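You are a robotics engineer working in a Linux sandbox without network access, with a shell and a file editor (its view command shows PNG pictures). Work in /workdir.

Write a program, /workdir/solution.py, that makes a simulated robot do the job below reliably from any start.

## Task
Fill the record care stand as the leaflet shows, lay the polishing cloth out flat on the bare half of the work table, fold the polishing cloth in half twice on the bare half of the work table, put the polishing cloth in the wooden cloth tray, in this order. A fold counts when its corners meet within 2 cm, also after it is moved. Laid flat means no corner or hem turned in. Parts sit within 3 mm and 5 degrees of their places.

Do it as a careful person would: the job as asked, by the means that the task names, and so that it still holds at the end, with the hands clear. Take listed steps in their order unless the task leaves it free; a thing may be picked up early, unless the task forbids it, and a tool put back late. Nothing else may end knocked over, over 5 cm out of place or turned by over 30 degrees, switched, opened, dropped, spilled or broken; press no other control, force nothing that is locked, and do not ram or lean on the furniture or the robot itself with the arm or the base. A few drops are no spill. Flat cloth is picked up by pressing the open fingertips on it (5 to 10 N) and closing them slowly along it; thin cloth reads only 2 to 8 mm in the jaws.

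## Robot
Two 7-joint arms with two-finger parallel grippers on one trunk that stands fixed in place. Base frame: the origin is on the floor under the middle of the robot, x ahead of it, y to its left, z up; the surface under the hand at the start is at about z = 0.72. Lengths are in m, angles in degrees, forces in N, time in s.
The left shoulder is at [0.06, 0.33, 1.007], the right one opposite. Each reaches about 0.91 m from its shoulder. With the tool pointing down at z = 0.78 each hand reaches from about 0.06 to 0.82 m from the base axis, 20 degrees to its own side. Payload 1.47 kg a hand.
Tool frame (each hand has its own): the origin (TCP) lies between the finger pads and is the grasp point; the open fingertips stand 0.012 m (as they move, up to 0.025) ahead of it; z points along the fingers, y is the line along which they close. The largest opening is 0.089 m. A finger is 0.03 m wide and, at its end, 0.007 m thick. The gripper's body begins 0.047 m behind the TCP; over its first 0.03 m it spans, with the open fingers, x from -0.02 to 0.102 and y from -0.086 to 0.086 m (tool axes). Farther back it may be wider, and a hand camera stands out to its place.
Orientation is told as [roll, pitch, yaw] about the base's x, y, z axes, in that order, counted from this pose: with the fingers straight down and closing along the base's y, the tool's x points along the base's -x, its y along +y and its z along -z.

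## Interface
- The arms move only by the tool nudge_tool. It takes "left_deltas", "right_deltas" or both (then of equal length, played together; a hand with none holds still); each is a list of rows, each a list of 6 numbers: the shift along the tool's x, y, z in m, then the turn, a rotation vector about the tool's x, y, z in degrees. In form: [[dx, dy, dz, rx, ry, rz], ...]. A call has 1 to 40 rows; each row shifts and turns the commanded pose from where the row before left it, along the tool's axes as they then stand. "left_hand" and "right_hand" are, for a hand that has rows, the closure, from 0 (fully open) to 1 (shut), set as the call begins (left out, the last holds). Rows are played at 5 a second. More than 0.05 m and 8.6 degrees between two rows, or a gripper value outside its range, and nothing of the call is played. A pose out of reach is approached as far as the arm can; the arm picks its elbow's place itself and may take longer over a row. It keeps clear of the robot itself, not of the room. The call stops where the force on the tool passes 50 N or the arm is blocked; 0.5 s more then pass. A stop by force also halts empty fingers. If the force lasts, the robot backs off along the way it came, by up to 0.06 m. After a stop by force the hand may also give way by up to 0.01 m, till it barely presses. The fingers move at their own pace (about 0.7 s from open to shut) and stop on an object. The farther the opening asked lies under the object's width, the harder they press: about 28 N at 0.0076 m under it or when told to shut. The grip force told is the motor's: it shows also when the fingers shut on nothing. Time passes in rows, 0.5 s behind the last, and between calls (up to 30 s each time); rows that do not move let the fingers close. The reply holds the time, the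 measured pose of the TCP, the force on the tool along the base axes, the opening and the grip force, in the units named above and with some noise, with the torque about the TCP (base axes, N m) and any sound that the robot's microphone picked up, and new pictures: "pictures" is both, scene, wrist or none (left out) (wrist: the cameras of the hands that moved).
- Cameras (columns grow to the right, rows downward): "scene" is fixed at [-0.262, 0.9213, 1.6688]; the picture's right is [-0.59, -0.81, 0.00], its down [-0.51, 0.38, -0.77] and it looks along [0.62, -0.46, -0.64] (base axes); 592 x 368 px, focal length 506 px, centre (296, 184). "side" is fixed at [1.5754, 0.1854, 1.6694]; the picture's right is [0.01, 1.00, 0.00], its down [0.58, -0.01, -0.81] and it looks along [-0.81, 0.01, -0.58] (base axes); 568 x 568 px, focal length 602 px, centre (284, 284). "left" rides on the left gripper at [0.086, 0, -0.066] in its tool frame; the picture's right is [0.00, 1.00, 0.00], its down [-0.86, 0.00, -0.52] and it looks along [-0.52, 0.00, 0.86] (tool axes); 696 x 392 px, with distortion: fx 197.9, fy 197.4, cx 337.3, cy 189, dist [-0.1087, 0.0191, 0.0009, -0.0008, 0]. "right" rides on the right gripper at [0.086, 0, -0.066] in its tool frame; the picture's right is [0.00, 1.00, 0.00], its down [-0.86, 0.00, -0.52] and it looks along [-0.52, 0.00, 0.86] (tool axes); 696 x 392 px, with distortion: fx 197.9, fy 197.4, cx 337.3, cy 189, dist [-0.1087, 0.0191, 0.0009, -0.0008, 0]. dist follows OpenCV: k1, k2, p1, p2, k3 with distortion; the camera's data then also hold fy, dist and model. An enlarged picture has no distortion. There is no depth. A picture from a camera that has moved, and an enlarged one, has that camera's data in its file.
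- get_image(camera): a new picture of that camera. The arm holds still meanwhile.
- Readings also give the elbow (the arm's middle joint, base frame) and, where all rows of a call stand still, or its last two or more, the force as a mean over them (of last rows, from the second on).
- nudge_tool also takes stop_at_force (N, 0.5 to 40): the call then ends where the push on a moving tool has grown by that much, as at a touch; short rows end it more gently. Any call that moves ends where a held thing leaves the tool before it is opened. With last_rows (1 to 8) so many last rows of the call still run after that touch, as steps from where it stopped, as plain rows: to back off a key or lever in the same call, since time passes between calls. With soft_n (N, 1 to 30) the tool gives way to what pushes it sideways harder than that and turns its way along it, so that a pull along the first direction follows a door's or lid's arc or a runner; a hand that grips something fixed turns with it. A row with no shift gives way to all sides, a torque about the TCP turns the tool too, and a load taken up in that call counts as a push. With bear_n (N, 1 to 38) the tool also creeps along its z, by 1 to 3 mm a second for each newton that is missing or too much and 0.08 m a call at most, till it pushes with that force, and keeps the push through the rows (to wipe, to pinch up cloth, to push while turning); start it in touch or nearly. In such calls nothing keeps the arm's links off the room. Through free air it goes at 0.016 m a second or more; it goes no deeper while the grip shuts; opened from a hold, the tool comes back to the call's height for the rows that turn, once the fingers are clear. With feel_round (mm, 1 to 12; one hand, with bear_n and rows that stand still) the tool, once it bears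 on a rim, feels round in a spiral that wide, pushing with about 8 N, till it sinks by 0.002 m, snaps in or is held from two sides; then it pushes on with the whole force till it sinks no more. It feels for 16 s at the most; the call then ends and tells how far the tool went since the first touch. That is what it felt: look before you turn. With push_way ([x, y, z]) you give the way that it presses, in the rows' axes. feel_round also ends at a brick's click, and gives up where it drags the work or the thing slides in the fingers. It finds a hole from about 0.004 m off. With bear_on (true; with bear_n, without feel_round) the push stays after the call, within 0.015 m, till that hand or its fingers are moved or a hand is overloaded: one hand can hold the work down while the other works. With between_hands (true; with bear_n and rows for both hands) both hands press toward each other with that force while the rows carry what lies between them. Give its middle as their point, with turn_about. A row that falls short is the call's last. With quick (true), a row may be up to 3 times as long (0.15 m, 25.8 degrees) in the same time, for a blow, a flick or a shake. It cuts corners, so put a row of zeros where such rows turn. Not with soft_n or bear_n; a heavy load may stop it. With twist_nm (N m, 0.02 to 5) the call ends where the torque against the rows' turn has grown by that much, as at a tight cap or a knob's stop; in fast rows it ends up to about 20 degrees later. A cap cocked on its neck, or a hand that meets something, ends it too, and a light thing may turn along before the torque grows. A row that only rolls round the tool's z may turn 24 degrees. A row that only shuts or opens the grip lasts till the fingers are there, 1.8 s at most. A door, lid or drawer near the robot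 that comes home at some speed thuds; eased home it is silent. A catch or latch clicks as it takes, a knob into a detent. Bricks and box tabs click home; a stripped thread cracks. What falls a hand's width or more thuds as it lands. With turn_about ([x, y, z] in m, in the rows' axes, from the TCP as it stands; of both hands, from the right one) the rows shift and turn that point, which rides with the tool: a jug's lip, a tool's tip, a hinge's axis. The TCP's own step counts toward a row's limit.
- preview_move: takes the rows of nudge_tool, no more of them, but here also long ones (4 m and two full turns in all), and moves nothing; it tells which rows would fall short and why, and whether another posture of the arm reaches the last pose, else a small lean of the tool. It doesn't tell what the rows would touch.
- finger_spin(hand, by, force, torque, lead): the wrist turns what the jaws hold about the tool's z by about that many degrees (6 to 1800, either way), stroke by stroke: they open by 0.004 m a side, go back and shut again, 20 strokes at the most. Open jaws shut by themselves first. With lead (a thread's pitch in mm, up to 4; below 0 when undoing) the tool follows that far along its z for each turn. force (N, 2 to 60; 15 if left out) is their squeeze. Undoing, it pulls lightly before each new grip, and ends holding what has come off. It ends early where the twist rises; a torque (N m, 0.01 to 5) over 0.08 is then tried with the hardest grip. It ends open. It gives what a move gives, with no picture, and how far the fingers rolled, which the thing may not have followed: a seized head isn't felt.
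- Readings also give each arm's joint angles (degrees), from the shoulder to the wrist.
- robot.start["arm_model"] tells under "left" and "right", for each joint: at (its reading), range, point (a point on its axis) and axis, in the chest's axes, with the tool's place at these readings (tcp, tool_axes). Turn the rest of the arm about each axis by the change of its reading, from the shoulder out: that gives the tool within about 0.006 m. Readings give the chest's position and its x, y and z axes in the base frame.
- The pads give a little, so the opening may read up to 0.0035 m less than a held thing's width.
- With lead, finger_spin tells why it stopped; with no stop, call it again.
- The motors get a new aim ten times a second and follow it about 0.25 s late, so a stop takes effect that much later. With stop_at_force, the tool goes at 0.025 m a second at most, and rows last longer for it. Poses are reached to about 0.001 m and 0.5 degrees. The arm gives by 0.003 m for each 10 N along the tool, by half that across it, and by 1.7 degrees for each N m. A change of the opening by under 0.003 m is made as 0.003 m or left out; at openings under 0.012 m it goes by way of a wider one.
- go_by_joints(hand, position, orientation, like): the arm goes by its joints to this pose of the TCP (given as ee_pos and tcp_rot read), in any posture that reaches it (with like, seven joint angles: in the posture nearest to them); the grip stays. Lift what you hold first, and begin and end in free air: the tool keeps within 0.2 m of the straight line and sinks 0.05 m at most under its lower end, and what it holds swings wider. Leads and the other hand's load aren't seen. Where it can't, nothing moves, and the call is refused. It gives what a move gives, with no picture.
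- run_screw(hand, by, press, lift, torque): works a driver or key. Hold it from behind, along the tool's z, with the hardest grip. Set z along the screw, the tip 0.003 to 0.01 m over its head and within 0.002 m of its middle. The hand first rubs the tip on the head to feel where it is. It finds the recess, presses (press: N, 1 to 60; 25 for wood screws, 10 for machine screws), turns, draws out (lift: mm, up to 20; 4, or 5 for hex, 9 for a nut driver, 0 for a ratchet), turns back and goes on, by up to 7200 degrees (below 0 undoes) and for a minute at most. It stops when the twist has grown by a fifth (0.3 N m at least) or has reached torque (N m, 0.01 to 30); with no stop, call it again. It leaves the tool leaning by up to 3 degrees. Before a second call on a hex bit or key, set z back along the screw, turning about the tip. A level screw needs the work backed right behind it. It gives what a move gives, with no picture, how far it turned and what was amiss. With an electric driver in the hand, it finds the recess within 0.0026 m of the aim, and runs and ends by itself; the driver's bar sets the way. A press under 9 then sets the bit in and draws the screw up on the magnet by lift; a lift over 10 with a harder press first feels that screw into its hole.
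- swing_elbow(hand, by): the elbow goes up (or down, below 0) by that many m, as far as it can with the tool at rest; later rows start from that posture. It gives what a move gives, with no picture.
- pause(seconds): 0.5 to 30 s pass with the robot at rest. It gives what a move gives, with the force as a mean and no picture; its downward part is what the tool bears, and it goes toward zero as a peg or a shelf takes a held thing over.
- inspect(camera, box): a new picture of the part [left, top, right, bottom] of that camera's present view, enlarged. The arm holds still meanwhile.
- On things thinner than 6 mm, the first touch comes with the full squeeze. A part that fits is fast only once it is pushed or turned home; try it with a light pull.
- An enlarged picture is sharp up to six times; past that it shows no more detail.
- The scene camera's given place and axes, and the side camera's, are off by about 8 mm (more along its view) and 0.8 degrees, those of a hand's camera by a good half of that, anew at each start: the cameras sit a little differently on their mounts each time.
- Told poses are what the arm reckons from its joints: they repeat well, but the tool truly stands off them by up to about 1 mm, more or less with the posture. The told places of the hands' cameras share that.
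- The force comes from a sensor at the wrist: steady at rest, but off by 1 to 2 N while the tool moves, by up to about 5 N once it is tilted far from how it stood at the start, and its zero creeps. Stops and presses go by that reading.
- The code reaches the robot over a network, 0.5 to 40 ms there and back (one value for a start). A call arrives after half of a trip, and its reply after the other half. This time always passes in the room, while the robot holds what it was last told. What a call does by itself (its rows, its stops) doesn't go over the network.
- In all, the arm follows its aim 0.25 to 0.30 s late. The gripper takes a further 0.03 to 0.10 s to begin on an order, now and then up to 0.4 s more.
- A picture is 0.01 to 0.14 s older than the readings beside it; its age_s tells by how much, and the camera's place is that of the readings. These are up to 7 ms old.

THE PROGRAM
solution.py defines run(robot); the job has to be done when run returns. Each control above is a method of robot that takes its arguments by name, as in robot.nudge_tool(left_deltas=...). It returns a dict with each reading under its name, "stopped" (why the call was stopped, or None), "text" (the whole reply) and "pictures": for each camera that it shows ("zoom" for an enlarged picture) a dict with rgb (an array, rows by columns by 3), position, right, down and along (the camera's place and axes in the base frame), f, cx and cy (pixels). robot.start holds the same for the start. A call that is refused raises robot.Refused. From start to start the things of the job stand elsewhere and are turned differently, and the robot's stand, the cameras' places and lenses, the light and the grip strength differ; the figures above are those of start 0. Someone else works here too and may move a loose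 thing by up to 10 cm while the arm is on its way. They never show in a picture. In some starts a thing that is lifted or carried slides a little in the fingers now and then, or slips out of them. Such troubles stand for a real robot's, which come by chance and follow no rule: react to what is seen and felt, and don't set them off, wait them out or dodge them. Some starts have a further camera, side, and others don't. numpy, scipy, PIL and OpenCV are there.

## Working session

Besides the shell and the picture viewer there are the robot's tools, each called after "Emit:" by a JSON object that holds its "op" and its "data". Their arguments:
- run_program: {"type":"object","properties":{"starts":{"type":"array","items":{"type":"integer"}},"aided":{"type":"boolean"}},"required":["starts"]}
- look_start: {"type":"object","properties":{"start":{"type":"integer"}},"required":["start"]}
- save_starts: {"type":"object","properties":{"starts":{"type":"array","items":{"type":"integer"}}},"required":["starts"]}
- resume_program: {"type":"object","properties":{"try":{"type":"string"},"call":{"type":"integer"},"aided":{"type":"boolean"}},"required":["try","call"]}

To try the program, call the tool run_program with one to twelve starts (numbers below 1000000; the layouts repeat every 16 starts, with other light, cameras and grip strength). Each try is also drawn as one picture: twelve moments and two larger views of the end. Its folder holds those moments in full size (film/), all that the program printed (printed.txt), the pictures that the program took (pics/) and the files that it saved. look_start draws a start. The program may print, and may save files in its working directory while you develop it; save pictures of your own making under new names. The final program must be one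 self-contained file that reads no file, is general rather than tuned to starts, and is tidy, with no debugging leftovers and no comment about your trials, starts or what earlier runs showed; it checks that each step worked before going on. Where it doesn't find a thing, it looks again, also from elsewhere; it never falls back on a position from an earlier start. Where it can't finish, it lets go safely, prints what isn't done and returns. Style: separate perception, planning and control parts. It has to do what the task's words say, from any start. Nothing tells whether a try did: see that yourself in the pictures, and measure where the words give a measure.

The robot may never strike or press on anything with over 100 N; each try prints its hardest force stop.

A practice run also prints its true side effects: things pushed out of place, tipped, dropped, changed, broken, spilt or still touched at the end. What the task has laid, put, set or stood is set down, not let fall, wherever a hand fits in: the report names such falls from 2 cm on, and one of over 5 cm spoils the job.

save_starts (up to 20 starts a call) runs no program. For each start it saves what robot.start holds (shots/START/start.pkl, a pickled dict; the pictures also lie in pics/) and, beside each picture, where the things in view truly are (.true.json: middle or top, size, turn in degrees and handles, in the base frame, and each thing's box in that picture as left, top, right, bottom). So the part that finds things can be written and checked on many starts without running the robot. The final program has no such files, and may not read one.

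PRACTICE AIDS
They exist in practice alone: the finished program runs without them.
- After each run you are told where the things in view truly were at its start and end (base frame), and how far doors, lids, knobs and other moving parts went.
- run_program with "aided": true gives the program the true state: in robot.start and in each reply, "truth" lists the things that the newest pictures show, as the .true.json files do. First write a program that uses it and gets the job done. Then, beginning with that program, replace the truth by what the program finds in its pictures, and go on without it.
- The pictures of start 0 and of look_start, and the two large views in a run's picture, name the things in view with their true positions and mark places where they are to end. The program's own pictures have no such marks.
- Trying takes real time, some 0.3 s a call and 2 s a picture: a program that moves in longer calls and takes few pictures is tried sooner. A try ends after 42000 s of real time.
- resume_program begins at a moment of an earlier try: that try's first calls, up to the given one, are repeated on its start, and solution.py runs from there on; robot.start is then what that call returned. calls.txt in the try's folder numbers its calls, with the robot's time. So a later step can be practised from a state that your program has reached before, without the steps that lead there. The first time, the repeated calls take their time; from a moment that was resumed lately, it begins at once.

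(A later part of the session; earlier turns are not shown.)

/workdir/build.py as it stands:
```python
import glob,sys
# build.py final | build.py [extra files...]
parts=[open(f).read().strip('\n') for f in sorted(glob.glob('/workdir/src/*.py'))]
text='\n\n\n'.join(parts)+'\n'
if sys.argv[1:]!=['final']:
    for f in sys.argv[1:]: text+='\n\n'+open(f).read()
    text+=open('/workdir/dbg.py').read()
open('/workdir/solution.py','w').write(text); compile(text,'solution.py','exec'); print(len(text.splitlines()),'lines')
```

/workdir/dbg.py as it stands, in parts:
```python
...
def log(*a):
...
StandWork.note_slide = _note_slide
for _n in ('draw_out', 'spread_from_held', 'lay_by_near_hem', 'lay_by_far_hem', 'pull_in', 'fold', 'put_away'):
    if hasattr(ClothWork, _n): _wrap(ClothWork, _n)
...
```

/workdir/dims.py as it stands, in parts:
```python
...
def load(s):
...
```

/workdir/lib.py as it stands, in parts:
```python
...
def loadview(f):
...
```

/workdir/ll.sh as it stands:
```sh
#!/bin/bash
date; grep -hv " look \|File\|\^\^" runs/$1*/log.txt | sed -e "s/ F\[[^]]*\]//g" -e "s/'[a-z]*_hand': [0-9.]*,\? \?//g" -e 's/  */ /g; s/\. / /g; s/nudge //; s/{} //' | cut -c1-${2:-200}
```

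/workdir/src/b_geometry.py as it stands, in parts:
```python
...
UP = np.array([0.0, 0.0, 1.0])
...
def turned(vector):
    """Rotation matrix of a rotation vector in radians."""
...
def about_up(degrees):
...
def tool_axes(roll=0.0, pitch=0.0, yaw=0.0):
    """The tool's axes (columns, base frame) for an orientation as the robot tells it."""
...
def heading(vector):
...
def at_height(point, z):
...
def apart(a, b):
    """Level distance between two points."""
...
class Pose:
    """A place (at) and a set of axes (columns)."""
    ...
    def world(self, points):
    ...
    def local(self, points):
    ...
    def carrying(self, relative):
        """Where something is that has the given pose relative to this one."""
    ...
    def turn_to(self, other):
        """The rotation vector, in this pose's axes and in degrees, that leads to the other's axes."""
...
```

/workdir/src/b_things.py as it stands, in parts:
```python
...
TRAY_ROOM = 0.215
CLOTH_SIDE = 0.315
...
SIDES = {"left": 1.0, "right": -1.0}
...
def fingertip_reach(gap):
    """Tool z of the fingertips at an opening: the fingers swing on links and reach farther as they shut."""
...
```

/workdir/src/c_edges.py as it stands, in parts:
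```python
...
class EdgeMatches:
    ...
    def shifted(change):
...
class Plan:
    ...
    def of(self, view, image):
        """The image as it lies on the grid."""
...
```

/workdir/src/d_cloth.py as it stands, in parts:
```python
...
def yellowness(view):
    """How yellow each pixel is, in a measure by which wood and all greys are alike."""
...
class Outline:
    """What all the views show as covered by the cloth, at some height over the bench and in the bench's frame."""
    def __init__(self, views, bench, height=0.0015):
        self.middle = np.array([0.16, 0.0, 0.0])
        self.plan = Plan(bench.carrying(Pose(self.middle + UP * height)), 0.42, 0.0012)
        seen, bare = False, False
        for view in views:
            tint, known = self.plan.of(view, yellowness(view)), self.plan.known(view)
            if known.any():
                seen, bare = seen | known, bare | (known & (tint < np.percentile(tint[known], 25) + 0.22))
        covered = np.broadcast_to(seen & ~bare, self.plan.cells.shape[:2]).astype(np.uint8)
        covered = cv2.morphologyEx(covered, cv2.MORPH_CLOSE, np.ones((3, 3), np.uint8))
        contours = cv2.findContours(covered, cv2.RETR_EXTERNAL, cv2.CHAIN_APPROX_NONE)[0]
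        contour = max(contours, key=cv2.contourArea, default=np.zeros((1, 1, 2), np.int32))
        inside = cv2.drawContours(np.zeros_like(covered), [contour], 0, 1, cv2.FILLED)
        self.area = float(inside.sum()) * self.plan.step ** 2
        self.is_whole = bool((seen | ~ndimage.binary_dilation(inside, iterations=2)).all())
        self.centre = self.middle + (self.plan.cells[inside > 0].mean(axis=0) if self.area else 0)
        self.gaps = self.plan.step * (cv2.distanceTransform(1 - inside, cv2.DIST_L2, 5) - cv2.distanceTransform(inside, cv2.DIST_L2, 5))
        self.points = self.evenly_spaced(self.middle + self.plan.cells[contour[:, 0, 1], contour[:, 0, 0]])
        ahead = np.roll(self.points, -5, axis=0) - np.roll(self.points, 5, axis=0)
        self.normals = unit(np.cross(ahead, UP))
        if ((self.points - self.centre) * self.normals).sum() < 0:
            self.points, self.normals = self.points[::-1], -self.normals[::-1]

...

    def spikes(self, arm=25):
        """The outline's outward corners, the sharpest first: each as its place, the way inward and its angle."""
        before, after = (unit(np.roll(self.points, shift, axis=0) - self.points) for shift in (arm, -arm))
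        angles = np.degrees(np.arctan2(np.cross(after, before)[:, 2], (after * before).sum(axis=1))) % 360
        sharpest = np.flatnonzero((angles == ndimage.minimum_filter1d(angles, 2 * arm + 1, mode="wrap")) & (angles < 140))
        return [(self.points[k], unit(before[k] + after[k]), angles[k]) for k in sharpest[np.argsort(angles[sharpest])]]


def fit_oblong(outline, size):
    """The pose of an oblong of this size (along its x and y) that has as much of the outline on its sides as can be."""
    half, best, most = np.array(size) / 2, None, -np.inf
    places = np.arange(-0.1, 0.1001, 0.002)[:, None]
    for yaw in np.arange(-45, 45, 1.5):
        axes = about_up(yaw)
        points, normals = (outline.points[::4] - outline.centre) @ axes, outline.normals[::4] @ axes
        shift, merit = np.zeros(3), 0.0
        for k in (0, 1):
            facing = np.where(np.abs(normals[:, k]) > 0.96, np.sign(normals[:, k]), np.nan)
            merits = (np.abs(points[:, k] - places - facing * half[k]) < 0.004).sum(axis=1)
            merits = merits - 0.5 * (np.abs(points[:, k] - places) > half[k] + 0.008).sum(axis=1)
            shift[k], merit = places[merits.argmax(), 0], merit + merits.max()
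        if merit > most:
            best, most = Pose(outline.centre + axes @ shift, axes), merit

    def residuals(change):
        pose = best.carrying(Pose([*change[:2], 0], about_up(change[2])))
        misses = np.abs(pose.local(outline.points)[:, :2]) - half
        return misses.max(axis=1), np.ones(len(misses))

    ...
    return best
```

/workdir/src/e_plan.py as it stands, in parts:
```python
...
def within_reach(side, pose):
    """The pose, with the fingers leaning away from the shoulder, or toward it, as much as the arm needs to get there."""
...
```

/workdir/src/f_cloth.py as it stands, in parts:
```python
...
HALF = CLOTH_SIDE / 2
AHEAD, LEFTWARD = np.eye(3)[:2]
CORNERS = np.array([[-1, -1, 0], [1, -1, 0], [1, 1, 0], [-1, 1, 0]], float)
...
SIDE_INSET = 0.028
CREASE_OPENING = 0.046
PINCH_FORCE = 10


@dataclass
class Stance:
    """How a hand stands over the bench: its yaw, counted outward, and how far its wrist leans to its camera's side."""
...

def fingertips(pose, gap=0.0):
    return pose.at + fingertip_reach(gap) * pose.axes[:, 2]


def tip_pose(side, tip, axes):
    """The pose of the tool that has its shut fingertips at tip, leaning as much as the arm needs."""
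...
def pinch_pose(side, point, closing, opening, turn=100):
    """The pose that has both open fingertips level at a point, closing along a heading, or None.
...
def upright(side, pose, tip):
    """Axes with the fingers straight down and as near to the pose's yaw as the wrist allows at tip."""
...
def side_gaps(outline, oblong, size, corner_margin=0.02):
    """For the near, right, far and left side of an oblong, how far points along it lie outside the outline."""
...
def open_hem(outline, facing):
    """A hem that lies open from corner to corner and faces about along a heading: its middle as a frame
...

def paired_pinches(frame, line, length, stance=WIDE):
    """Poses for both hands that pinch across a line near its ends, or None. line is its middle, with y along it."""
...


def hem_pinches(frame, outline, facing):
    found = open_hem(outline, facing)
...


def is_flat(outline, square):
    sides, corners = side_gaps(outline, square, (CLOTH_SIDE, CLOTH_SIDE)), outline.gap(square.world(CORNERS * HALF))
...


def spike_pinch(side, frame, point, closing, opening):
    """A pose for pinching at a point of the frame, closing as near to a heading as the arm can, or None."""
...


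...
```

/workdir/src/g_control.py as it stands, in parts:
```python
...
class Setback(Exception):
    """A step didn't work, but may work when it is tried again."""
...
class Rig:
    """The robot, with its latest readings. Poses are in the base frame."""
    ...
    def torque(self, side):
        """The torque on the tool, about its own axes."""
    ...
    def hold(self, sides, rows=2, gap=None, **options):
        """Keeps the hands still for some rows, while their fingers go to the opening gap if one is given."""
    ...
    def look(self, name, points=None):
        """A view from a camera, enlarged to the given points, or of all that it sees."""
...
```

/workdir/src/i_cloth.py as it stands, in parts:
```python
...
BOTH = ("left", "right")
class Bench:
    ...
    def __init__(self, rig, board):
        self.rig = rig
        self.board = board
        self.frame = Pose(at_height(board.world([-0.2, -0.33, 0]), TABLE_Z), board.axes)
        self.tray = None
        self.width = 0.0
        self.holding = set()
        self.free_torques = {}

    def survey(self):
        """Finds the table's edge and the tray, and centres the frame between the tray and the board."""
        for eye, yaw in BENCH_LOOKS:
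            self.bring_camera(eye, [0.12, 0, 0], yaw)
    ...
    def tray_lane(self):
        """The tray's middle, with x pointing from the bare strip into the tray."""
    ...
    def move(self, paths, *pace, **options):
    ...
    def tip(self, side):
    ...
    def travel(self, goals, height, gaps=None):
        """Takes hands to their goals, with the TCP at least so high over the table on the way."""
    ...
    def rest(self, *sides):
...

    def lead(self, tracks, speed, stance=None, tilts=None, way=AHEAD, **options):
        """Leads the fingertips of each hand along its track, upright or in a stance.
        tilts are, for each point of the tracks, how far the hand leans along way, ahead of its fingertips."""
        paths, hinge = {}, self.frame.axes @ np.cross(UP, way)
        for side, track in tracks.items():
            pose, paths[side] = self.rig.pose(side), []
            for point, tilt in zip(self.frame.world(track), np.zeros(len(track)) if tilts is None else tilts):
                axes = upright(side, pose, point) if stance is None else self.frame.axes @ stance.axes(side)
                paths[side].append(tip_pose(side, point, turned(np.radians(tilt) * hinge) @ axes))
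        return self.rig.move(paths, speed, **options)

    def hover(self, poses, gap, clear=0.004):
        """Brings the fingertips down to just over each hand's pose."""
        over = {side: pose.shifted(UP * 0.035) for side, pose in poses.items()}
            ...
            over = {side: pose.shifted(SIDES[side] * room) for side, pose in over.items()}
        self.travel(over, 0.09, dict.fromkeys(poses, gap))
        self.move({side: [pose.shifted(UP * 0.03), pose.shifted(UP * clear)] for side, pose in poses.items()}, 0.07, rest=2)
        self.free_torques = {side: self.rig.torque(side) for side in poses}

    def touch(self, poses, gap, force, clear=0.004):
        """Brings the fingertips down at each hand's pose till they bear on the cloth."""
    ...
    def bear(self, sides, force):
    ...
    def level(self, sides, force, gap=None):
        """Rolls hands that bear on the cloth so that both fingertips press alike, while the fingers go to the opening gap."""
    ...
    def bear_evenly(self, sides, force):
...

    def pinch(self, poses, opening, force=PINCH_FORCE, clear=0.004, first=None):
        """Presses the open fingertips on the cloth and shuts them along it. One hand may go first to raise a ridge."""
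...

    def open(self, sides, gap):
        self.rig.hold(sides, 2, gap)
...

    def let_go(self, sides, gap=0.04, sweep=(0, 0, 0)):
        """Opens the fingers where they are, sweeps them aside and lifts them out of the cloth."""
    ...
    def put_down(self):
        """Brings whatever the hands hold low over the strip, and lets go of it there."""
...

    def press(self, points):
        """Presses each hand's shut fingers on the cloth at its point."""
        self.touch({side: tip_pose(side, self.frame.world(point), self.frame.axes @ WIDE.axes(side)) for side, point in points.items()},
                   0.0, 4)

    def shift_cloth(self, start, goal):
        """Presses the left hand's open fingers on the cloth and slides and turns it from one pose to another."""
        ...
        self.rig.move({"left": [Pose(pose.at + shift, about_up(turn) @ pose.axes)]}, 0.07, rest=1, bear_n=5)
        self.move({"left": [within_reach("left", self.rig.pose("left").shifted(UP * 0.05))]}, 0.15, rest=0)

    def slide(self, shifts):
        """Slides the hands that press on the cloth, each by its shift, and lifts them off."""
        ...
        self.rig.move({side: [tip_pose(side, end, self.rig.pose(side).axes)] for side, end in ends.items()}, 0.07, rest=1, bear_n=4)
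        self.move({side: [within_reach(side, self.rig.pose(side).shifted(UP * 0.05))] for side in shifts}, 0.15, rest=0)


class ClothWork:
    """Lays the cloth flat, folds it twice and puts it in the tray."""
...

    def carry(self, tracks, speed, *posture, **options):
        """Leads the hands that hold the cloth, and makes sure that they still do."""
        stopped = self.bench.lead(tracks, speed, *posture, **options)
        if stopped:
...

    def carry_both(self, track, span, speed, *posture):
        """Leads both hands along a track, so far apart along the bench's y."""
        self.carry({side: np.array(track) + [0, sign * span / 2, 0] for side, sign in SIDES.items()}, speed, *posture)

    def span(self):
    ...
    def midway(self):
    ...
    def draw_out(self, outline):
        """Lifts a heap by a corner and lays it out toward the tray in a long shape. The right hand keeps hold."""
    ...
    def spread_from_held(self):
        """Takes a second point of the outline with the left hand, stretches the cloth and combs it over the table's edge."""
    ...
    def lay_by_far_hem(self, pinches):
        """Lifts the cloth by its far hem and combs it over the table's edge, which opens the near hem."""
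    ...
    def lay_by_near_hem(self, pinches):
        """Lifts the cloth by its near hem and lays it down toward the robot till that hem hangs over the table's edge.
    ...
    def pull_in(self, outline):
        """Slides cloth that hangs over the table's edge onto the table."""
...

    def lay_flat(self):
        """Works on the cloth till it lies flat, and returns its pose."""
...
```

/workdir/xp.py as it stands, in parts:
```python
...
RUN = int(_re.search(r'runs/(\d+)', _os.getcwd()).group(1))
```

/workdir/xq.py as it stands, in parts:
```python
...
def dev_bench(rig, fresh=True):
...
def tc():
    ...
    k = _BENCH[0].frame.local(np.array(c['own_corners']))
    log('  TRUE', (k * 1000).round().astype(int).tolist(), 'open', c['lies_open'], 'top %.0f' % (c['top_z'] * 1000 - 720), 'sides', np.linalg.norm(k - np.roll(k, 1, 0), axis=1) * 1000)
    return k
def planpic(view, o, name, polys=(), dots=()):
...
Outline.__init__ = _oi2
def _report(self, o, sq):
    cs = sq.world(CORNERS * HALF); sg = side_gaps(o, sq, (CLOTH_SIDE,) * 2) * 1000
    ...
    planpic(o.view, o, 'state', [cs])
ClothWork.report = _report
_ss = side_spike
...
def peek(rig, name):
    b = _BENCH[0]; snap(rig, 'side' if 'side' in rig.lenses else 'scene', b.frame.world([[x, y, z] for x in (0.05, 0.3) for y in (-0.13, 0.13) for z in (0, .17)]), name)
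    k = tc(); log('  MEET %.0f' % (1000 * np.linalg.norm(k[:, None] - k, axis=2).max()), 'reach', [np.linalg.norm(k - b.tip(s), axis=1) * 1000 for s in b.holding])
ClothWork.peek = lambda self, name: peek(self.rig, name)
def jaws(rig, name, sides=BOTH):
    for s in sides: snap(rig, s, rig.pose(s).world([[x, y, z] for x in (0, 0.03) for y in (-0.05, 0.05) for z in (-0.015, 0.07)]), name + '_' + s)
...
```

```bash
cd /workdir && cp -r src src_ctx8 && python - <<'E'
import re
p='src/d_cloth.py'; t=open(p).read()
t=t.replace('''        seen, bare = False, False
        for view in views:
            tint, known = self.plan.of(view, yellowness(view)), self.plan.known(view)
            if known.any():
                seen, bare = seen | known, bare | (known & (tint < np.percentile(tint[known], 25) + 0.22))
''','''        seen, bare, self.least_tint = False, False, np.inf
        for view in views:
            tint, known = self.plan.of(view, yellowness(view)), self.plan.known(view)
            if known.any():
                self.least_tint = np.percentile(tint[known], 25) + 0.22
                seen, bare = seen | known, bare | (known & (tint < self.least_tint))
''')
t=t.replace('''    def spikes(self, arm=25):''','''    def disagreement(self, view, margin=0.015):
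        """The area that a later view shows as covered well outside the outline, or as bare well inside it."""
        covered = self.plan.of(view, yellowness(view)) > self.least_tint
        wrong = self.plan.known(view) & np.where(covered, self.gaps > margin, self.gaps < -margin)
        return float(ndimage.binary_opening(wrong, iterations=3).sum()) * self.plan.step ** 2

    def spikes(self, arm=25):''')
t=t.replace('''def fit_oblong(outline, size):
    """The pose of an oblong of this size (along its x and y) that has as much of the outline on its sides as can be."""''','''def fit_oblong(outline, size, facing=0.0):
    """The pose of an oblong of this size (along its x and y) that has as much of the outline on its sides as can be.
    Its x lies within 45 degrees of the heading facing."""''')
t=t.replace("for yaw in np.arange(-45, 45, 1.5):","for yaw in facing + np.arange(-45, 45, 1.5):")
open(p,'w').write(t)

p='src/f_cloth.py'; t=open(p).read()
a=t.index('@dataclass\nclass Stance'); b=t.index('def fingertips')
t=t[:a].rstrip('\n')+'''
SIZES = ((CLOTH_SIDE, CLOTH_SIDE), (HALF, CLOTH_SIDE), (HALF, HALF))

# Hands that work side by side close along the bench's x, with their cameras inward or, to come close, outward.
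WIDE, CLOSE = 90, 270
CLOSEST_SPAN = 0.116


def stance_axes(side, stance):
    return tool_axes(0, 0, SIDES[side] * stance)


'''+t[b:]
a=t.index('def paired_pinches'); b=t.index('def hem_pinches')
t=t[:a]+'''def paired_pinches(frame, line, length):
    """Poses for both hands that pinch across a line near its ends, or None. line is its middle, with y along it."""
    ends = [line.world([0, sign * (length / 2 - SIDE_INSET), 0]) for sign in (1, -1)]
    closing = heading(frame.carrying(line).axes[:, 0])
    poses = {side: pinch_pose(side, frame.world(end), closing, CREASE_OPENING)
             for side, end in zip(SIDES, sorted(ends, key=lambda end: -end[1]))}
    return poses if all(poses.values()) and min(end[0] for end in ends) > 0.042 else None


def close_pinch(side, line, opening):
    """The pose of a hand that pinches across a line right beside the other hand. line has its y along it."""
    axes = stance_axes(side, CLOSE)
    return line.carrying(Pose(SIDES[side] * CLOSEST_SPAN / 2 * LEFTWARD - fingertip_reach(opening) * axes[:, 2], axes))


'''+t[b:]
a=t.index('def is_flat'); b=t.index('def spike_pinch')
t=t[:a]+'''def faults(outline, square):
    """For each of the square's CORNERS, how far the outline strays from it or from the sides next to it."""
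    sides = side_gaps(outline, square, SIZES[0])
    sides = np.maximum(sides + 0.002, -sides - 0.001)
    beside = np.maximum(sides[:, 20:].max(axis=1), np.roll(sides[:, :20].max(axis=1), -1))
    return np.maximum(outline.gap(square.world(CORNERS * HALF)), beside)


def find_folded(outline, folds, facing):
    """The pose of the cloth if the outline shows it neatly folded so many times, or None. Its x points to the last
    crease, which lies about along the heading facing."""
    oblong = fit_oblong(outline, SIZES[folds], facing)
    sides = side_gaps(outline, oblong, SIZES[folds])
    excess = -(np.median(sides[:2], axis=1) + np.median(sides[2:], axis=1))
    return oblong if np.abs(sides).max() < 0.012 and excess.max() < 0.011 else None


def lies_at(pose, goal, distance, angle):
    return apart(pose.at, goal.at) < distance and np.linalg.norm(pose.turn_to(goal)) < angle


'''+t[b:]
t=t.replace("PINCH_FORCE = 10\n","GATHER_OPENING = 0.064\nPINCH_FORCE = 10\nFLAT_WITHIN = 0.008\n")
open(p,'w').write(t)

p='src/i_cloth.py'; t=open(p).read()
t=t.replace('''    def lead(self, tracks, speed, stance=None, tilts=None, way=AHEAD, **options):
        """Leads the fingertips of each hand along its track, upright or in a stance.
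        tilts are, for each point of the tracks, how far the hand leans along way, ahead of its fingertips."""
        paths, hinge = {}, self.frame.axes @ np.cross(UP, way)
        for side, track in tracks.items():
            pose, paths[side] = self.rig.pose(side), []
            for point, tilt in zip(self.frame.world(track), np.zeros(len(track)) if tilts is None else tilts):
                axes = upright(side, pose, point) if stance is None else self.frame.axes @ stance.axes(side)
                paths[side].append(tip_pose(side, point, turned(np.radians(tilt) * hinge) @ axes))
        return self.rig.move(paths, speed, **options)
''','''    def lead(self, tracks, speed, stance=None, **options):
        """Leads the fingertips of each hand along its track, in a stance or else with the yaw that it has."""
        def axes(side, point):
            return upright(side, self.rig.pose(side), point) if stance is None else self.frame.axes @ stance_axes(side, stance)

        return self.rig.move({side: [tip_pose(side, point, axes(side, point)) for point in self.frame.world(track)]
                              for side, track in tracks.items()}, speed, **options)
''')
a=t.index('    def pinch(self'); b=t.index('    def open(self')
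t=t[:a]+'''    def gather(self, sides, opening, force=PINCH_FORCE):
        """Presses the open fingertips on the cloth and shuts them along it, step by step."""
        self.holding.update(sides)
        self.bear_evenly(sides, force)
        for gap in (*np.arange(opening - 0.008, 0.02, -0.008), 0.0):
            self.level(sides, force, gap)
        if min(self.rig.gap(side) for side in sides) < 0.0013:
            raise Setback("the fingers have shut on nothing")

    def pinch(self, poses, opening, clear=0.004, outline=None):
        self.hover(poses, opening, clear, outline)
        self.gather(list(poses), opening)

'''+t[b:]
t=t.replace('''    def hover(self, poses, gap, clear=0.004):
        """Brings the fingertips down to just over each hand's pose."""''','''    def hover(self, poses, gap, clear=0.004, outline=None):
        """Brings the fingertips down to just over each hand's pose, making sure that the cloth still has its outline."""''')
t=t.replace('''        self.travel(over, 0.09, dict.fromkeys(poses, gap))
''','''        self.travel(over, 0.09, dict.fromkeys(poses, gap))
        if outline and outline.disagreement(self.rig.look(next(iter(poses)))) > 0.001:
            raise Setback("the cloth has been moved")
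''')
t=t.replace('''    def press(self, points):
        """Presses each hand's shut fingers on the cloth at its point."""
        self.touch({side: tip_pose(side, self.frame.world(point), self.frame.axes @ WIDE.axes(side)) for side, point in points.items()},
                   0.0, 4)
''','''    def press(self, points, force=4, clear=0.004):
        """Presses each hand's shut fingers on the cloth at its point."""
        self.touch({side: tip_pose(side, self.frame.world(point), self.frame.axes @ stance_axes(side, WIDE))
                    for side, point in points.items()}, 0.0, force, clear)

    def lift_off(self, sides):
        self.move({side: [within_reach(side, self.rig.pose(side).shifted(UP * 0.05))] for side in sides}, 0.15, rest=0)
''')
t=t.replace('''        self.move({"left": [within_reach("left", self.rig.pose("left").shifted(UP * 0.05))]}, 0.15, rest=0)
''','''        self.lift_off(["left"])
''')
t=t.replace('''        self.move({side: [within_reach(side, self.rig.pose(side).shifted(UP * 0.05))] for side in shifts}, 0.15, rest=0)
''','''        self.lift_off(shifts)
''')
t=t.replace('''        self.rig = rig
        self.bench = bench

    def observe(self, looks=(0,), height=0.0015):
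        if "right" not in self.bench.holding:
            self.bench.rest("right")
        return Outline([self.bench.view(look) for look in looks], self.bench.frame, height)
''','''        self.rig = rig
        self.bench = bench
        self.folds = 0
        self.crease = 0.0
        self.remedies = []

    def observe(self, looks=(0,)):
        if "right" not in self.bench.holding:
            self.bench.rest("right")
        return Outline([self.bench.view(look) for look in looks], self.bench.frame, 0.0015 + 0.0025 * self.folds)
''')
t=t.replace('''    def carry_both(self, track, span, speed, *posture):
        """Leads both hands along a track, so far apart along the bench's y."""
        self.carry({side: np.array(track) + [0, sign * span / 2, 0] for side, sign in SIDES.items()}, speed, *posture)
''','''    def carry_both(self, track, span, speed, stance=None, step=0.0):
        """Leads both hands along a track, so far apart along the bench's y, and the right one higher by step."""
        self.carry({"left": np.array(track) + [0, span / 2, 0], "right": np.array(track) + [0, -span / 2, step]}, speed, stance)
''')
t=t.replace("def carry(self, tracks, speed, *posture, **options):","def carry(self, tracks, speed, stance=None):").replace("stopped = self.bench.lead(tracks, speed, *posture, **options)","stopped = self.bench.lead(tracks, speed, stance)")
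a=t.index('    def lay_flat(self):')
t=t[:a]+'''    def comb_near_hem(self, square):
        """Slides the near hem over the table's edge and back, which opens a corner that is tucked under."""
        def press_at(x):
            self.bench.press({side: [x, square.at[1] + sign * 0.13, 0] for side, sign in SIDES.items()})

        hem = square.at[0] - HALF
        press_at(hem + 0.085)
        self.bench.slide(dict.fromkeys(BOTH, AHEAD * -(hem + 0.055)))
        press_at(0.19)
        self.bench.slide(dict.fromkeys(BOTH, np.array([0.075, -square.at[1], 0])))

    def press_corner(self, square, corner):
        """Presses down a corner that stands up."""
        side = "left" if corner[1] > 0 else "right"
        self.bench.press({side: square.world(corner * (HALF - 0.016))}, 10, 0.015)
        self.bench.lift_off([side])

    def flatten(self, outline, square):
        """Applies the remedy that the outline calls for, or a more thorough one where that has just been tried."""
        bench, recent = self.bench, self.remedies[-3:]
        wrong = faults(outline, square)
        near, far = (hem_pinches(bench.frame, outline, facing) for facing in (180, 0))
        is_square = outline.area > 0.93 * CLOTH_SIDE ** 2 and abs(heading(square.axes[:, 0])) < 6
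        if outline.points[:, 0].min() < 0.001 and "pull" not in recent:
            self.remedies.append("pull")
            self.pull_in(outline)
        elif is_square and wrong[[0, 3]].max() > FLAT_WITHIN and "comb" not in recent:
            self.remedies.append("comb")
            self.comb_near_hem(square)
        elif is_square and wrong.max() < 0.02 and "press" not in recent:
            self.remedies.append("press")
            for corner in CORNERS[wrong > FLAT_WITHIN]:
                self.press_corner(square, corner)
        elif near:
            self.remedies.append("near")
            self.lay_by_near_hem(near)
        elif far:
            self.remedies.append("far")
            self.lay_by_far_hem(far)
        else:
            self.remedies.append("spread")
            self.draw_out(self.observe((0, 1)))
            self.spread_from_held()

    # ---- folding ----

    def fold_first(self, outline, square):
        """Lifts the cloth by its middle line, so that it hangs in half, and combs it over the table's edge as it lays it down."""
        bench = self.bench
        pinches = paired_pinches(bench.frame, square, CLOTH_SIDE)
        if not pinches:
            self.shift(square, Pose([HALF + 0.015, 0, 0]))
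            return
        bench.pinch(pinches, CREASE_OPENING, outline=outline)
        span = self.span() - 0.001
        self.carry_both([self.midway() + UP * 0.06, self.midway() + UP * 0.16, [-0.04, 0, 0.16]], span, 0.15, WIDE)
        self.carry_both([[-0.04, 0, 0.06], [0.0, 0, 0.03], [0.05, 0, 0.012], [0.16, 0, 0.005]], span, 0.12, WIDE)
        bench.open(BOTH, 0.018)
        self.folds, self.crease = 1, 0.0
        self.carry_both([[0.165, 0, 0.014], [0.183, 0, 0.012], [0.191, 0, 0.0015]], span, 0.06, WIDE)
        bench.lift_off(BOTH)

    def fold_second(self, outline, strip):
        """Folds the strip in the same way. The right hand goes first and raises a ridge beside the first crease,
        so that the left hand can gather both layers under that ridge beside the hems."""
        bench = self.bench
        line = bench.frame.carrying(strip).carrying(Pose(np.zeros(3), about_up(90)))
        ridge, gathering = close_pinch("right", line, CREASE_OPENING), close_pinch("left", line, GATHER_OPENING)
        bench.hover({"left": gathering.shifted(UP * 0.016), "right": ridge}, CREASE_OPENING, outline=outline)
        bench.gather(["right"], CREASE_OPENING)
        self.peek('ridge')
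        drift = line.axes[:, 0] * line.local(fingertips(self.rig.pose("right")))[0]
        bench.move({"right": [ridge.shifted(drift + UP * 0.025)], "left": [gathering.shifted(drift + UP * 0.02)]}, 0.06, {"left": GATHER_OPENING})
        bench.lower({"left": gathering.shifted(drift)})
        bench.gather(["left"], GATHER_OPENING, 6)
        self.peek('pinched')
        span, middle, lane = self.span() - 0.001, at_height(self.midway(), 0), self.midway() * LEFTWARD
        self.carry_both([middle + UP * 0.06, middle + UP * 0.15, lane + [-0.04, 0, 0.15]], span, 0.15, CLOSE, 0.0165)
        self.peek('hang')
        self.carry_both(lane + [[-0.04, 0, 0.05], [0.0, 0, 0.025], [0.05, 0, 0.008], [0.15, 0, 0.004]], span, 0.12, CLOSE, 0.0165)
        bench.open(BOTH, 0.018)
        self.folds, self.crease = 2, 0.0
        self.carry_both([self.midway() + UP * 0.06], span, 0.15, CLOSE)
        self.carry_both([self.midway() + UP * 0.04], 0.28, 0.2, CLOSE)

    def shift(self, pose, goal):
        self.bench.shift_cloth(pose, goal)
        self.crease = heading(goal.axes[:, 0])

    # ---- putting away ----

    def put_away(self, outline, packet):
        """Takes the folded cloth by its last crease and draws it over the rim into the tray."""
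        bench, tray = self.bench, self.bench.tray_lane()
        way = packet.axes[:, 0]
        pose = pinch_pose("right", bench.frame.world(packet.world([HALF / 2 - 0.012, 0, 0])), heading(bench.frame.axes @ way), 0.05, 30)
        if pose is None:
            raise Setback("the folded cloth is out of reach")
        bench.rest("left")
        bench.hover({"right": pose}, 0.05, 0.01, outline)
        bench.bear(["right"], 4)
        bench.holding.add("right")
        self.rig.hold(["right"], 3, 0.0, bear_n=4)
        self.peek('taken')
        rim, end = -TRAY_ROOM / 2, HALF - TRAY_ROOM / 2 + 0.012
        self.carry({"right": [bench.tip("right") + 0.015 * way + UP * 0.03, *tray.world([[rim - 0.015, 0, 0.06], [rim + 0.03, 0, 0.06]])]}, 0.08)
        self.peek('rim')
        self.carry({"right": tray.world([[0, 0, 0.035], [end, 0, 0.02], [end + 0.003, 0, 0.012]])}, 0.08)
        self.peek('in')
        bench.let_go(["right"], 0.024)
        self.is_put = True

    # ---- the order of things ----

    def take_next_step(self):
        outline = self.observe()
        folded = find_folded(outline, self.folds, self.crease) if self.folds else None
        self.report(outline)
        if folded is None:
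            self.folds = 0
            square = fit_oblong(outline, SIZES[0])
            if faults(outline, square).max() < FLAT_WITHIN:
                self.fold_first(outline, square)
            else:
                self.flatten(outline, square)
        elif self.folds == 1:
            goal = Pose([HALF + 0.018, -0.04, 0], about_up(-90))
            if lies_at(folded, goal, 0.015, 4):
                self.fold_second(outline, folded)
            else:
                self.shift(folded, goal)
        else:
            goal = self.bench.tray_lane().carrying(Pose([-(TRAY_ROOM + HALF) / 2 - 0.04, 0, 0]))
            if lies_at(folded, goal, 0.015, 6):
                self.put_away(outline, folded)
            else:
                self.shift(folded, goal)

    def finish(self, rounds=30):
        self.is_put = False
        for _ in range(rounds):
            try:
                self.take_next_step()
            except Setback:
                self.bench.put_down()
            if self.is_put:
                return
'''
t=t.replace('''        self.move({side: [pose.shifted(UP * 0.03), pose.shifted(UP * clear)] for side, pose in poses.items()}, 0.07, rest=2)
        self.free_torques = {side: self.rig.torque(side) for side in poses}
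''','''        self.move({side: [pose.shifted(UP * 0.03)] for side, pose in poses.items()}, 0.07, rest=0)
        self.lower(poses, clear)

    def lower(self, poses, clear=0.004):
        """Lowers hands to just over their poses, and notes the torques that they feel in free air."""
        self.move({side: [pose.shifted(UP * clear)] for side, pose in poses.items()}, 0.07)
        self.free_torques.update({side: self.rig.torque(side) for side in poses})
''')
open(p,'w').write(t)

p='dbg.py'; t=open(p).read()
t=t.replace("'pull_in', 'fold', 'put_away'","'pull_in', 'comb_near_hem', 'press_corner', 'fold_first', 'fold_second', 'shift', 'put_away'")
open(p,'w').write(t)

p='xq.py'; t=open(p).read()
a=t.index('def _report'); b=t.index('ClothWork.report')
t=t[:a]+'''def _report(self, o):
    size = SIZES[self.folds]; sq = fit_oblong(o, size, self.crease if self.folds else 0)
    cs = sq.world(CORNERS * [*size, 0] / 2); sg = side_gaps(o, sq, size) * 1000
    extra = ('faults', faults(o, sq) * 1000, 'hems', [int(bool(open_hem(o, e))) for e in (180, 0)]) if not self.folds else ('excess', -(np.median(sg[:2], axis=1) + np.median(sg[2:], axis=1)))
    log('  SEEN f%d area %.2f' % (self.folds, o.area / CLOTH_SIDE ** 2), sq.at[:2] * 1000, '%.1f' % heading(sq.axes[:, 0]), 'sides', sg.min(1).round(), sg.max(1).round(), 'corners', (o.gap(cs) * 1000).round(), *extra)
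    planpic(o.view, o, 'state', [cs])
_dis = Outline.disagreement
def _dis2(self, view, *a):
    r = _dis(self, view, *a); log('  DISAGREE %.1f cm2' % (r * 1e4)); return r
Outline.disagreement = _dis2
'''+t[b:]
t=t.replace("ClothWork.peek = lambda self, name: peek(self.rig, name)\n","""def _peek(self, name):
    if name in ('ridge', 'pinched'): log('  GAPS', name, [round(self.rig.gap(s) * 1000, 1) for s in BOTH]); name == 'pinched' and jaws(self.rig, name, ['left'])
    else: log('  GAPS', name, [round(self.rig.gap(s) * 1000, 1) for s in BOTH]); peek(self.rig, name)
ClothWork.peek = _peek
""")
t=t.replace("""'sides', np.linalg.norm(k - np.roll(k, 1, 0), axis=1) * 1000)
    return k""","""'sides', (np.linalg.norm(k - np.roll(k, 1, 0), axis=1) * 1000).round(), 'MEET %.0f' % (1000 * np.linalg.norm(k[:, None] - k, axis=2).max()))
    return k""")
t=t.replace("""    k = tc(); log('  MEET %.0f' % (1000 * np.linalg.norm(k[:, None] - k, axis=2).max()), 'reach', [np.linalg.norm(k - b.tip(s), axis=1) * 1000 for s in b.holding])
""","    tc()\n")
t=t.replace("for y in (-0.13, 0.13) for z in (0, .17)]), name)","for y in ((-0.13, 0.13) if name == 'hang' else (-0.45, -0.05)) for z in (0, .17 if name == 'hang' else .05)]), name)")
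open(p,'w').write(t)
E
cat > e1.py <<'E'
def run(robot):
    global GATHER_OPENING
    rig = Rig(robot); b = dev_bench(rig, False)
    c = ClothWork(rig, b); c.folds, c.crease = 1, -90
    GATHER_OPENING, off = {77: (0.064, 0.0), 78: (0.07, 0.0)}[RUN]
    o = c.observe(); c.report(o); s = find_folded(o, 1, -90)
    c.fold_second(o, s.shifted(AHEAD * off))
    c.finish(3 if RUN == 77 else 0)
    c.report(c.observe()); peek(rig, 'end')
E
python build.py xp.py xq.py e1.py; sed -n 247,268p src/c_edges.py; sed -n 44,56p src/c_edges.py; sed -n 104,121p src/b_things.py
```

```text
2139 lines
class Plan:
    """A level grid of square cells about the origin of a frame: rows go along its x and columns along its y."""

    def __init__(self, frame, half, step):
        self.frame, self.step = frame, step
        offsets = np.arange(-half, half + step / 2, step)
        self.cells = np.stack(np.meshgrid(offsets, offsets, [0.0], indexing="ij"), axis=-1)[:, :, 0]
        self.places = frame.world(self.cells)

    def of(self, view, image):
        """The image as it lies on the grid."""
        return sample(image, view.project(self.places))

    def known(self, view):
        """Which cells the view shows."""
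        stride = max(1, round(0.008 / self.step))
        coarse = self.places[::stride, ::stride]
        shown = ndimage.binary_erosion(view.shows(coarse.reshape(-1, 3)).reshape(coarse.shape[:2]), border_value=1)
        return np.kron(shown, np.ones((stride, stride), bool))[:len(self.places), :len(self.places)]


def find_pattern(view, tones, plan, pattern):
        rays = np.c_[(pixels - self.centre) / self.focal, np.ones(len(pixels))] @ axes.T
        return eye + rays * ((z - eye[2]) / np.minimum(rays[:, 2], -1e-3))[:, None]

    def shows(self, points, others=(), border=4):
        """Whether each point is in the picture and not behind the fingers or one of the other bodies."""
        pixels = self.project(points)
        visible = ((pixels > border) & (pixels < np.array(self.rgb.shape[1::-1]) - 1 - border)).all(axis=1)
        for screen in self.screens:
            visible &= ~screen.hides(points, self.eye, 0.001)
        for body in others:
            visible &= ~body.hides(points, self.eye, -0.0007)
        return visible



def fingertip_reach(gap):
    """Tool z of the fingertips at an opening: the fingers swing on links and reach farther as they shut."""
    return float(np.sqrt(0.055 ** 2 - (gap / 2 - 0.009) ** 2) - 0.030)


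def hand_shape(gap, whole=True):
    """The gripper in the tool's frame: fingers, links and body, and if whole also camera, cable box and wrist."""
    tip, half, links = 1000 * fingertip_reach(gap), 500 * gap, 58 + 310 * gap
    boxes = [(-8, 8, -links, links, -80, -48), (-26, 26, -52, 52, -110, -47)]
    for low, high, wide, thick in ((0, 9, 16, 9), (9, 22, 16, 16), (22, 39, 16, 23), (39, 50, 11, 30), (50, 72, 10, 35)):
        boxes += [(-wide, wide, half, half + thick, tip - high, tip - low),
                  (-wide, wide, -half - thick, -half, tip - high, tip - low)]
    if not whole:
        return Shape(boxes=boxes)
    return Shape(boxes=[*boxes, (68, 110, -17, 17, -102, -46), (30, 80, -10, 10, -130, -90), (-60, -30, -18, 18, -135, -85)],
                 cylinders=[(0, 0, 50, -260, -110)])
```

Emit:
{"op": "resume_program", "data": {"try": "047_start8", "call": 110, "aided": true}}

```text
start 8: the program ran to its end; ended at 246 s after 6 calls; force stops 0; side effects: none; picture: runs/077_start8/film.png
truly, at the start (base frame, m): record wash bottle middle [0.53, 0.565, 0.8], turned -90.0 degrees; stylus fluid vial middle [0.45, 0.385, 0.78], turned -90.0 degrees; record weight middle [0.525, 0.48, 0.766], turned -90.0 degrees; single adaptor middle [0.448, 0.446, 0.754], turned -90.0 degrees; velvet record brush middle [0.447, 0.546, 0.763], turned -86.0 degrees; bubble level middle [0.52, 0.395, 0.757], turned -90.0 degrees; polishing cloth middle [0.554, 0.185, 0.742], its own corners [[0.574, 0.163, 0.721], [0.636, 0.118, 0.725], [0.55, 0.224, 0.721], [0.448, 0.206, 0.721]], 21% lying open; bare half of the work table top [0.65, 0.41, 0.72], turned -90.0 degrees; tray top [0.509, -0.18, 0.725], turned -92.0 degrees; wooden cloth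 tray middle [0.509, -0.18, 0.731], turned -92.0 degrees; cream care board middle [0.565, 0.48, 0.734], turned -90.0 degrees
truly, at the end (base frame, m): record wash bottle middle [0.53, 0.565, 0.8], turned -90.0 degrees; stylus fluid vial middle [0.45, 0.385, 0.78], turned -90.0 degrees; record weight middle [0.525, 0.48, 0.766], turned -90.0 degrees; single adaptor middle [0.448, 0.446, 0.754], turned -90.0 degrees; velvet record brush middle [0.447, 0.546, 0.763], turned -86.0 degrees; bubble level middle [0.52, 0.395, 0.757], turned -90.0 degrees; polishing cloth middle [0.55, 0.132, 0.721], its own corners [[0.392, 0.196, 0.726], [0.701, 0.213, 0.722], [0.702, 0.214, 0.721], [0.391, 0.197, 0.721]], 51% lying open; bare half of the work table top [0.65, 0.41, 0.72], turned -90.0 degrees; tray top [0.509, -0.18, 0.725], turned -92.0 degrees; wooden cloth tray middle [0.509, -0.18, 0.731], turned -92.0 degrees; cream care board middle [0.565, 0.48, 0.734], turned -90.0 degrees; record care stand middle [0.65, 0.48, 0.76], turned -90.0 degrees; pin badge middle [0.748, -0.259, 0.727], turned -97.0 degrees; leaflet middle [0.884, 0.372, 0.853], turned -76.0 degrees; badge tray middle [0.72, -0.31, 0.732], turned -90.0 degrees; pin badge middle [0.747, -0.31, 0.727], turned -96.0 degrees
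^^^^^^^^^^^^^^^^^^^^^^^^^^^^^^^^^^^^^^^^^^^^^^^^^^^^^^^^^^^^^^^^^^
  File "solution.py", line 1579, in hover
    raise Setback("the cloth has been moved")
<run_path>.Setback: the cloth has been moved
```

```bash
cd /workdir && ./ll.sh 077 | head -20; python - <<'E'
import glob,cv2,numpy as np
fs=sorted(glob.glob('runs/077_start8/pics/*.png')); print(fs)
ims=[cv2.imread(f) for f in fs[-2:]]
cv2.imwrite('v/a.png',np.hstack([cv2.resize(i,(696,392)) for i in ims]))
E
```

```text
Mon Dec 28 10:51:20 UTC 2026
235.7 #1 2 r [ 359.8 -359.8 1050.7] [ -0.2 0.1 -50.2] gap 18.3 g0 
236.6 #2 2 l [ 529.7 146.9 1079.4] [ 0.1 -3 -0.1] gap 0.0 g21 
236.6 SEEN f1 area 0.50 [179.3 -18.3] -87.0 sides [-2 -1 -2 -1.] [2 2 3 2.] corners [4 2 0 4.] excess [ 1.7 -0.4]
236.6 TRUE [[22, 49, 6], [331, 67, 2], [332, 68, 1], [21, 50, 1]] open 0.51 top 7 sides [ 5 309 2 311.] MEET 311
236.6 > fold_second
245.5 #4 40 l [546.8 257.9 791 ] [ 0 0.1 -87.2] gap 46.3 g0 r [552.7 -2.1 777 ] [ 0.2 0.2 92.9] gap 46.3 g0 
246.2 #5 1 l [547.1 258 791.2] [ 0 0.1 -87.2] gap 46.3 g0 r [552.7 -2.2 777.4] [ 0.2 0.2 93 ] gap 46.3 g0 
246.2 DISAGREE 25.2 cm2
246.2 < SETBACK fold_second the cloth has been moved
246.2 Traceback (most recent call last):
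 try: _run(robot)
 c.fold_second(o, s.shifted(AHEAD * off))
 try: r = f(self, *a, **k)
 bench.hover({"left": gathering.shifted(UP * 0.016), "right": ridge}, CREASE_OPENING, outline=outline)
 raise Setback("the cloth has been moved")
<run_path>.Setback: the cloth has been moved

246.2 done real 39
['runs/077_start8/pics/145_zoom.png', 'runs/077_start8/pics/148_zoom.png', 'runs/077_start8/pics/151_zoom.png']
```

View /workdir/v/a.png

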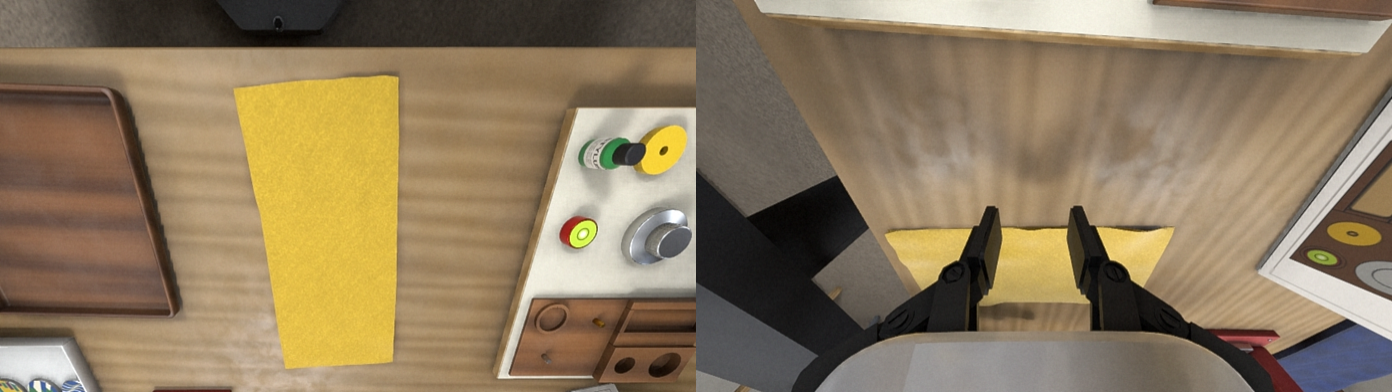

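```bash
cd /workdir && cat lib.py | head -40; cat > t1.py <<'E'
import pickle,cv2,numpy as np,sys
from lib import *
d=pickle.load(open('cache/bench8.pkl','rb')); frame=Pose(d[2],d[3])
v0=loadview('runs/077_start8/v003.pkl'); v1=loadview('runs/077_start8/v006.pkl')
v0=v0[0] if isinstance(v0,tuple) else v0; v1=v1[0] if isinstance(v1,tuple) else v1
o=Outline([v0],frame,0.004)
t=o.plan.of(v1,yellowness(v1)); k=o.plan.known(v1); cov=t>o.least_tint
im=o.plan.of(v1,v1.rgb)[...,::-1].astype(np.uint8).copy(); im[~k]//=3
im2=im.copy(); im2[k&np.where(cov,o.gaps>.015,o.gaps<-.015)]=(0,0,255)
print(o.least_tint,np.percentile(t[k],[5,25,50,75,95]))
cv2.imwrite('v/a.png',np.hstack([im,im2])[::-1,::-1])
E
python t1.py
```

```text
import glob,pickle,json,time,sys,os
for _f in sorted(glob.glob('/workdir/src/*.py')): exec(compile(open(_f).read(),_f,'exec'))
np.set_printoptions(precision=2,suppress=True,linewidth=170)
def draw(view,bs,k=1.0):
    im=cv2.resize(view.rgb[...,::-1].astype(np.uint8),None,fx=k,fy=k,interpolation=cv2.INTER_CUBIC)
    for b in bs:
        m=EdgeMatches(view,b,[o for o in bs if o is not b],0.001)
        for u,w in zip(view.project(b.world(m.points)),m.weights): cv2.circle(im,tuple(int(x) for x in np.round((u+.5)*k-.5)),1 if k>1 else 0,(0,255,0) if w>.3 else (255,0,255),-1)
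    return im
def undist(p):
    if 'dist' not in p: return p
    K=np.array([[p['f'],0,p['cx']-.5],[0,p['fy'],p['cy']-.5],[0,0,1]]); K2=K.copy(); K2[0,0]=K2[1,1]=p['f']*.88
    q=dict(p); q['rgb']=cv2.undistort(p['rgb'],K,np.array(p['dist']),None,K2); q['f']=K2[0,0]; return q
def loadview(f):
    z,name,mount,gains,hands,T=pickle.load(open(f,'rb')); c=Camera(); c.mount=mount; c.gains=gains
    scr=[Body(hand_shape(g,s!=name),a,R) for s,(a,R,g) in hands.items()]
    v=View(z,c,scr); v.hands=hands; return v,T
def truebody(shape,t): return Body(shape,[*t['centre'][:2],t['foot_top_z'][0]],about_up(t['yaw']+90))
def sheet(ims,cols,out='v/a.png'):
    h=max(i.shape[0] for i in ims);w=max(i.shape[1] for i in ims); M=np.zeros((h*((len(ims)+cols-1)//cols),w*cols,3),np.uint8)
    for k,i in enumerate(ims): M[k//cols*h:k//cols*h+i.shape[0],k%cols*w:k%cols*w+i.shape[1]]=i
    cv2.imwrite(out,M)
def planview(f,c,half=0.19,step=0.0006,z=0.722,k=1.0,mount=None,corners=True):
    v,T=loadview(f)
    if mount is not None: v.camera.mount=np.array(mount)
    im,pl=plan_image(v,v.rgb,c,half,step,z); im=im[::-1,::-1,::-1].copy()
    if k!=1: m=cv2.GaussianBlur(im,(0,0),40); im=m+(cv2.GaussianBlur(im,(0,0),1.5)-m)*k
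    im=np.clip(im,0,255).astype(np.uint8)
    if corners and 'polishing cloth' in T:
        for i,p in enumerate(T['polishing cloth']['own_corners']):
            u=(int((c[1]+half-p[1])/step),int((c[0]+half-p[0])/step)); cv2.circle(im,u,3,(0,0,255),1); cv2.putText(im,str(i),(u[0]+4,u[1]-4),0,.4,(255,0,0),1)
    return im
def drawplan(view,o,extra=(),k=1.0):
    im=o.plan.of(view,view.rgb)[...,::-1].astype(np.uint8).copy()
    U=lambda p:tuple(int(round(x)) for x in ((np.asarray(p)-o.middle-o.plan.cells[0,0])/o.plan.step)[1::-1])
    for p in o.points[::3]: cv2.circle(im,U(p),0,(255,0,255),-1)
    for p,d,a in o.spikes(): cv2.line(im,U(p),U(p+.02*d),(255,0,0),1)
    for poly in extra: cv2.polylines(im,[np.array([U(p) for p in poly])],True,(0,0,255),1)
    im=im[::-1,::-1]; return im[120:-130,110:-110].copy()
0.13057241 [-0.14 -0.09 -0.06 -0.04  0.27]
```

View /workdir/v/a.png

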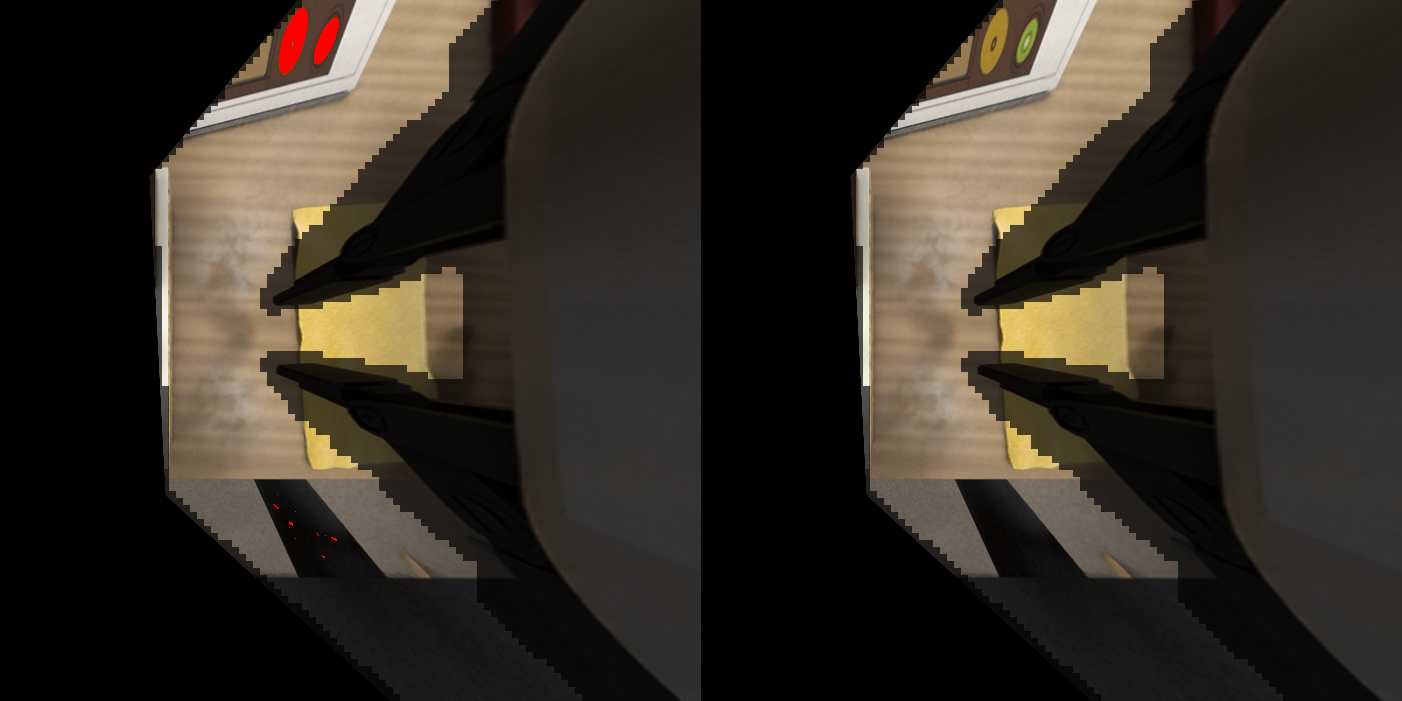

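```bash
cd /workdir && python - <<'E'
p='src/d_cloth.py'; t=open(p).read()
t=t.replace('"""The area that a later view shows as covered well outside the outline, or as bare well inside it."""','"""The area that a later view shows as covered in a band outside the outline, or as bare well inside it."""')
t=t.replace("np.where(covered, self.gaps > margin, self.gaps < -margin)","np.where(covered, np.abs(self.gaps - 2 * margin) < margin, self.gaps < -margin)")
open(p,'w').write(t)
E
sed -i 's/{77: (0.064, 0.0), 78: (0.07, 0.0)}/{78: (0.064, 0.0), 79: (0.07, 0.0)}/; s/RUN == 77/RUN == 78/' e1.py; python build.py xp.py xq.py e1.py
```

```text
2139 lines
```

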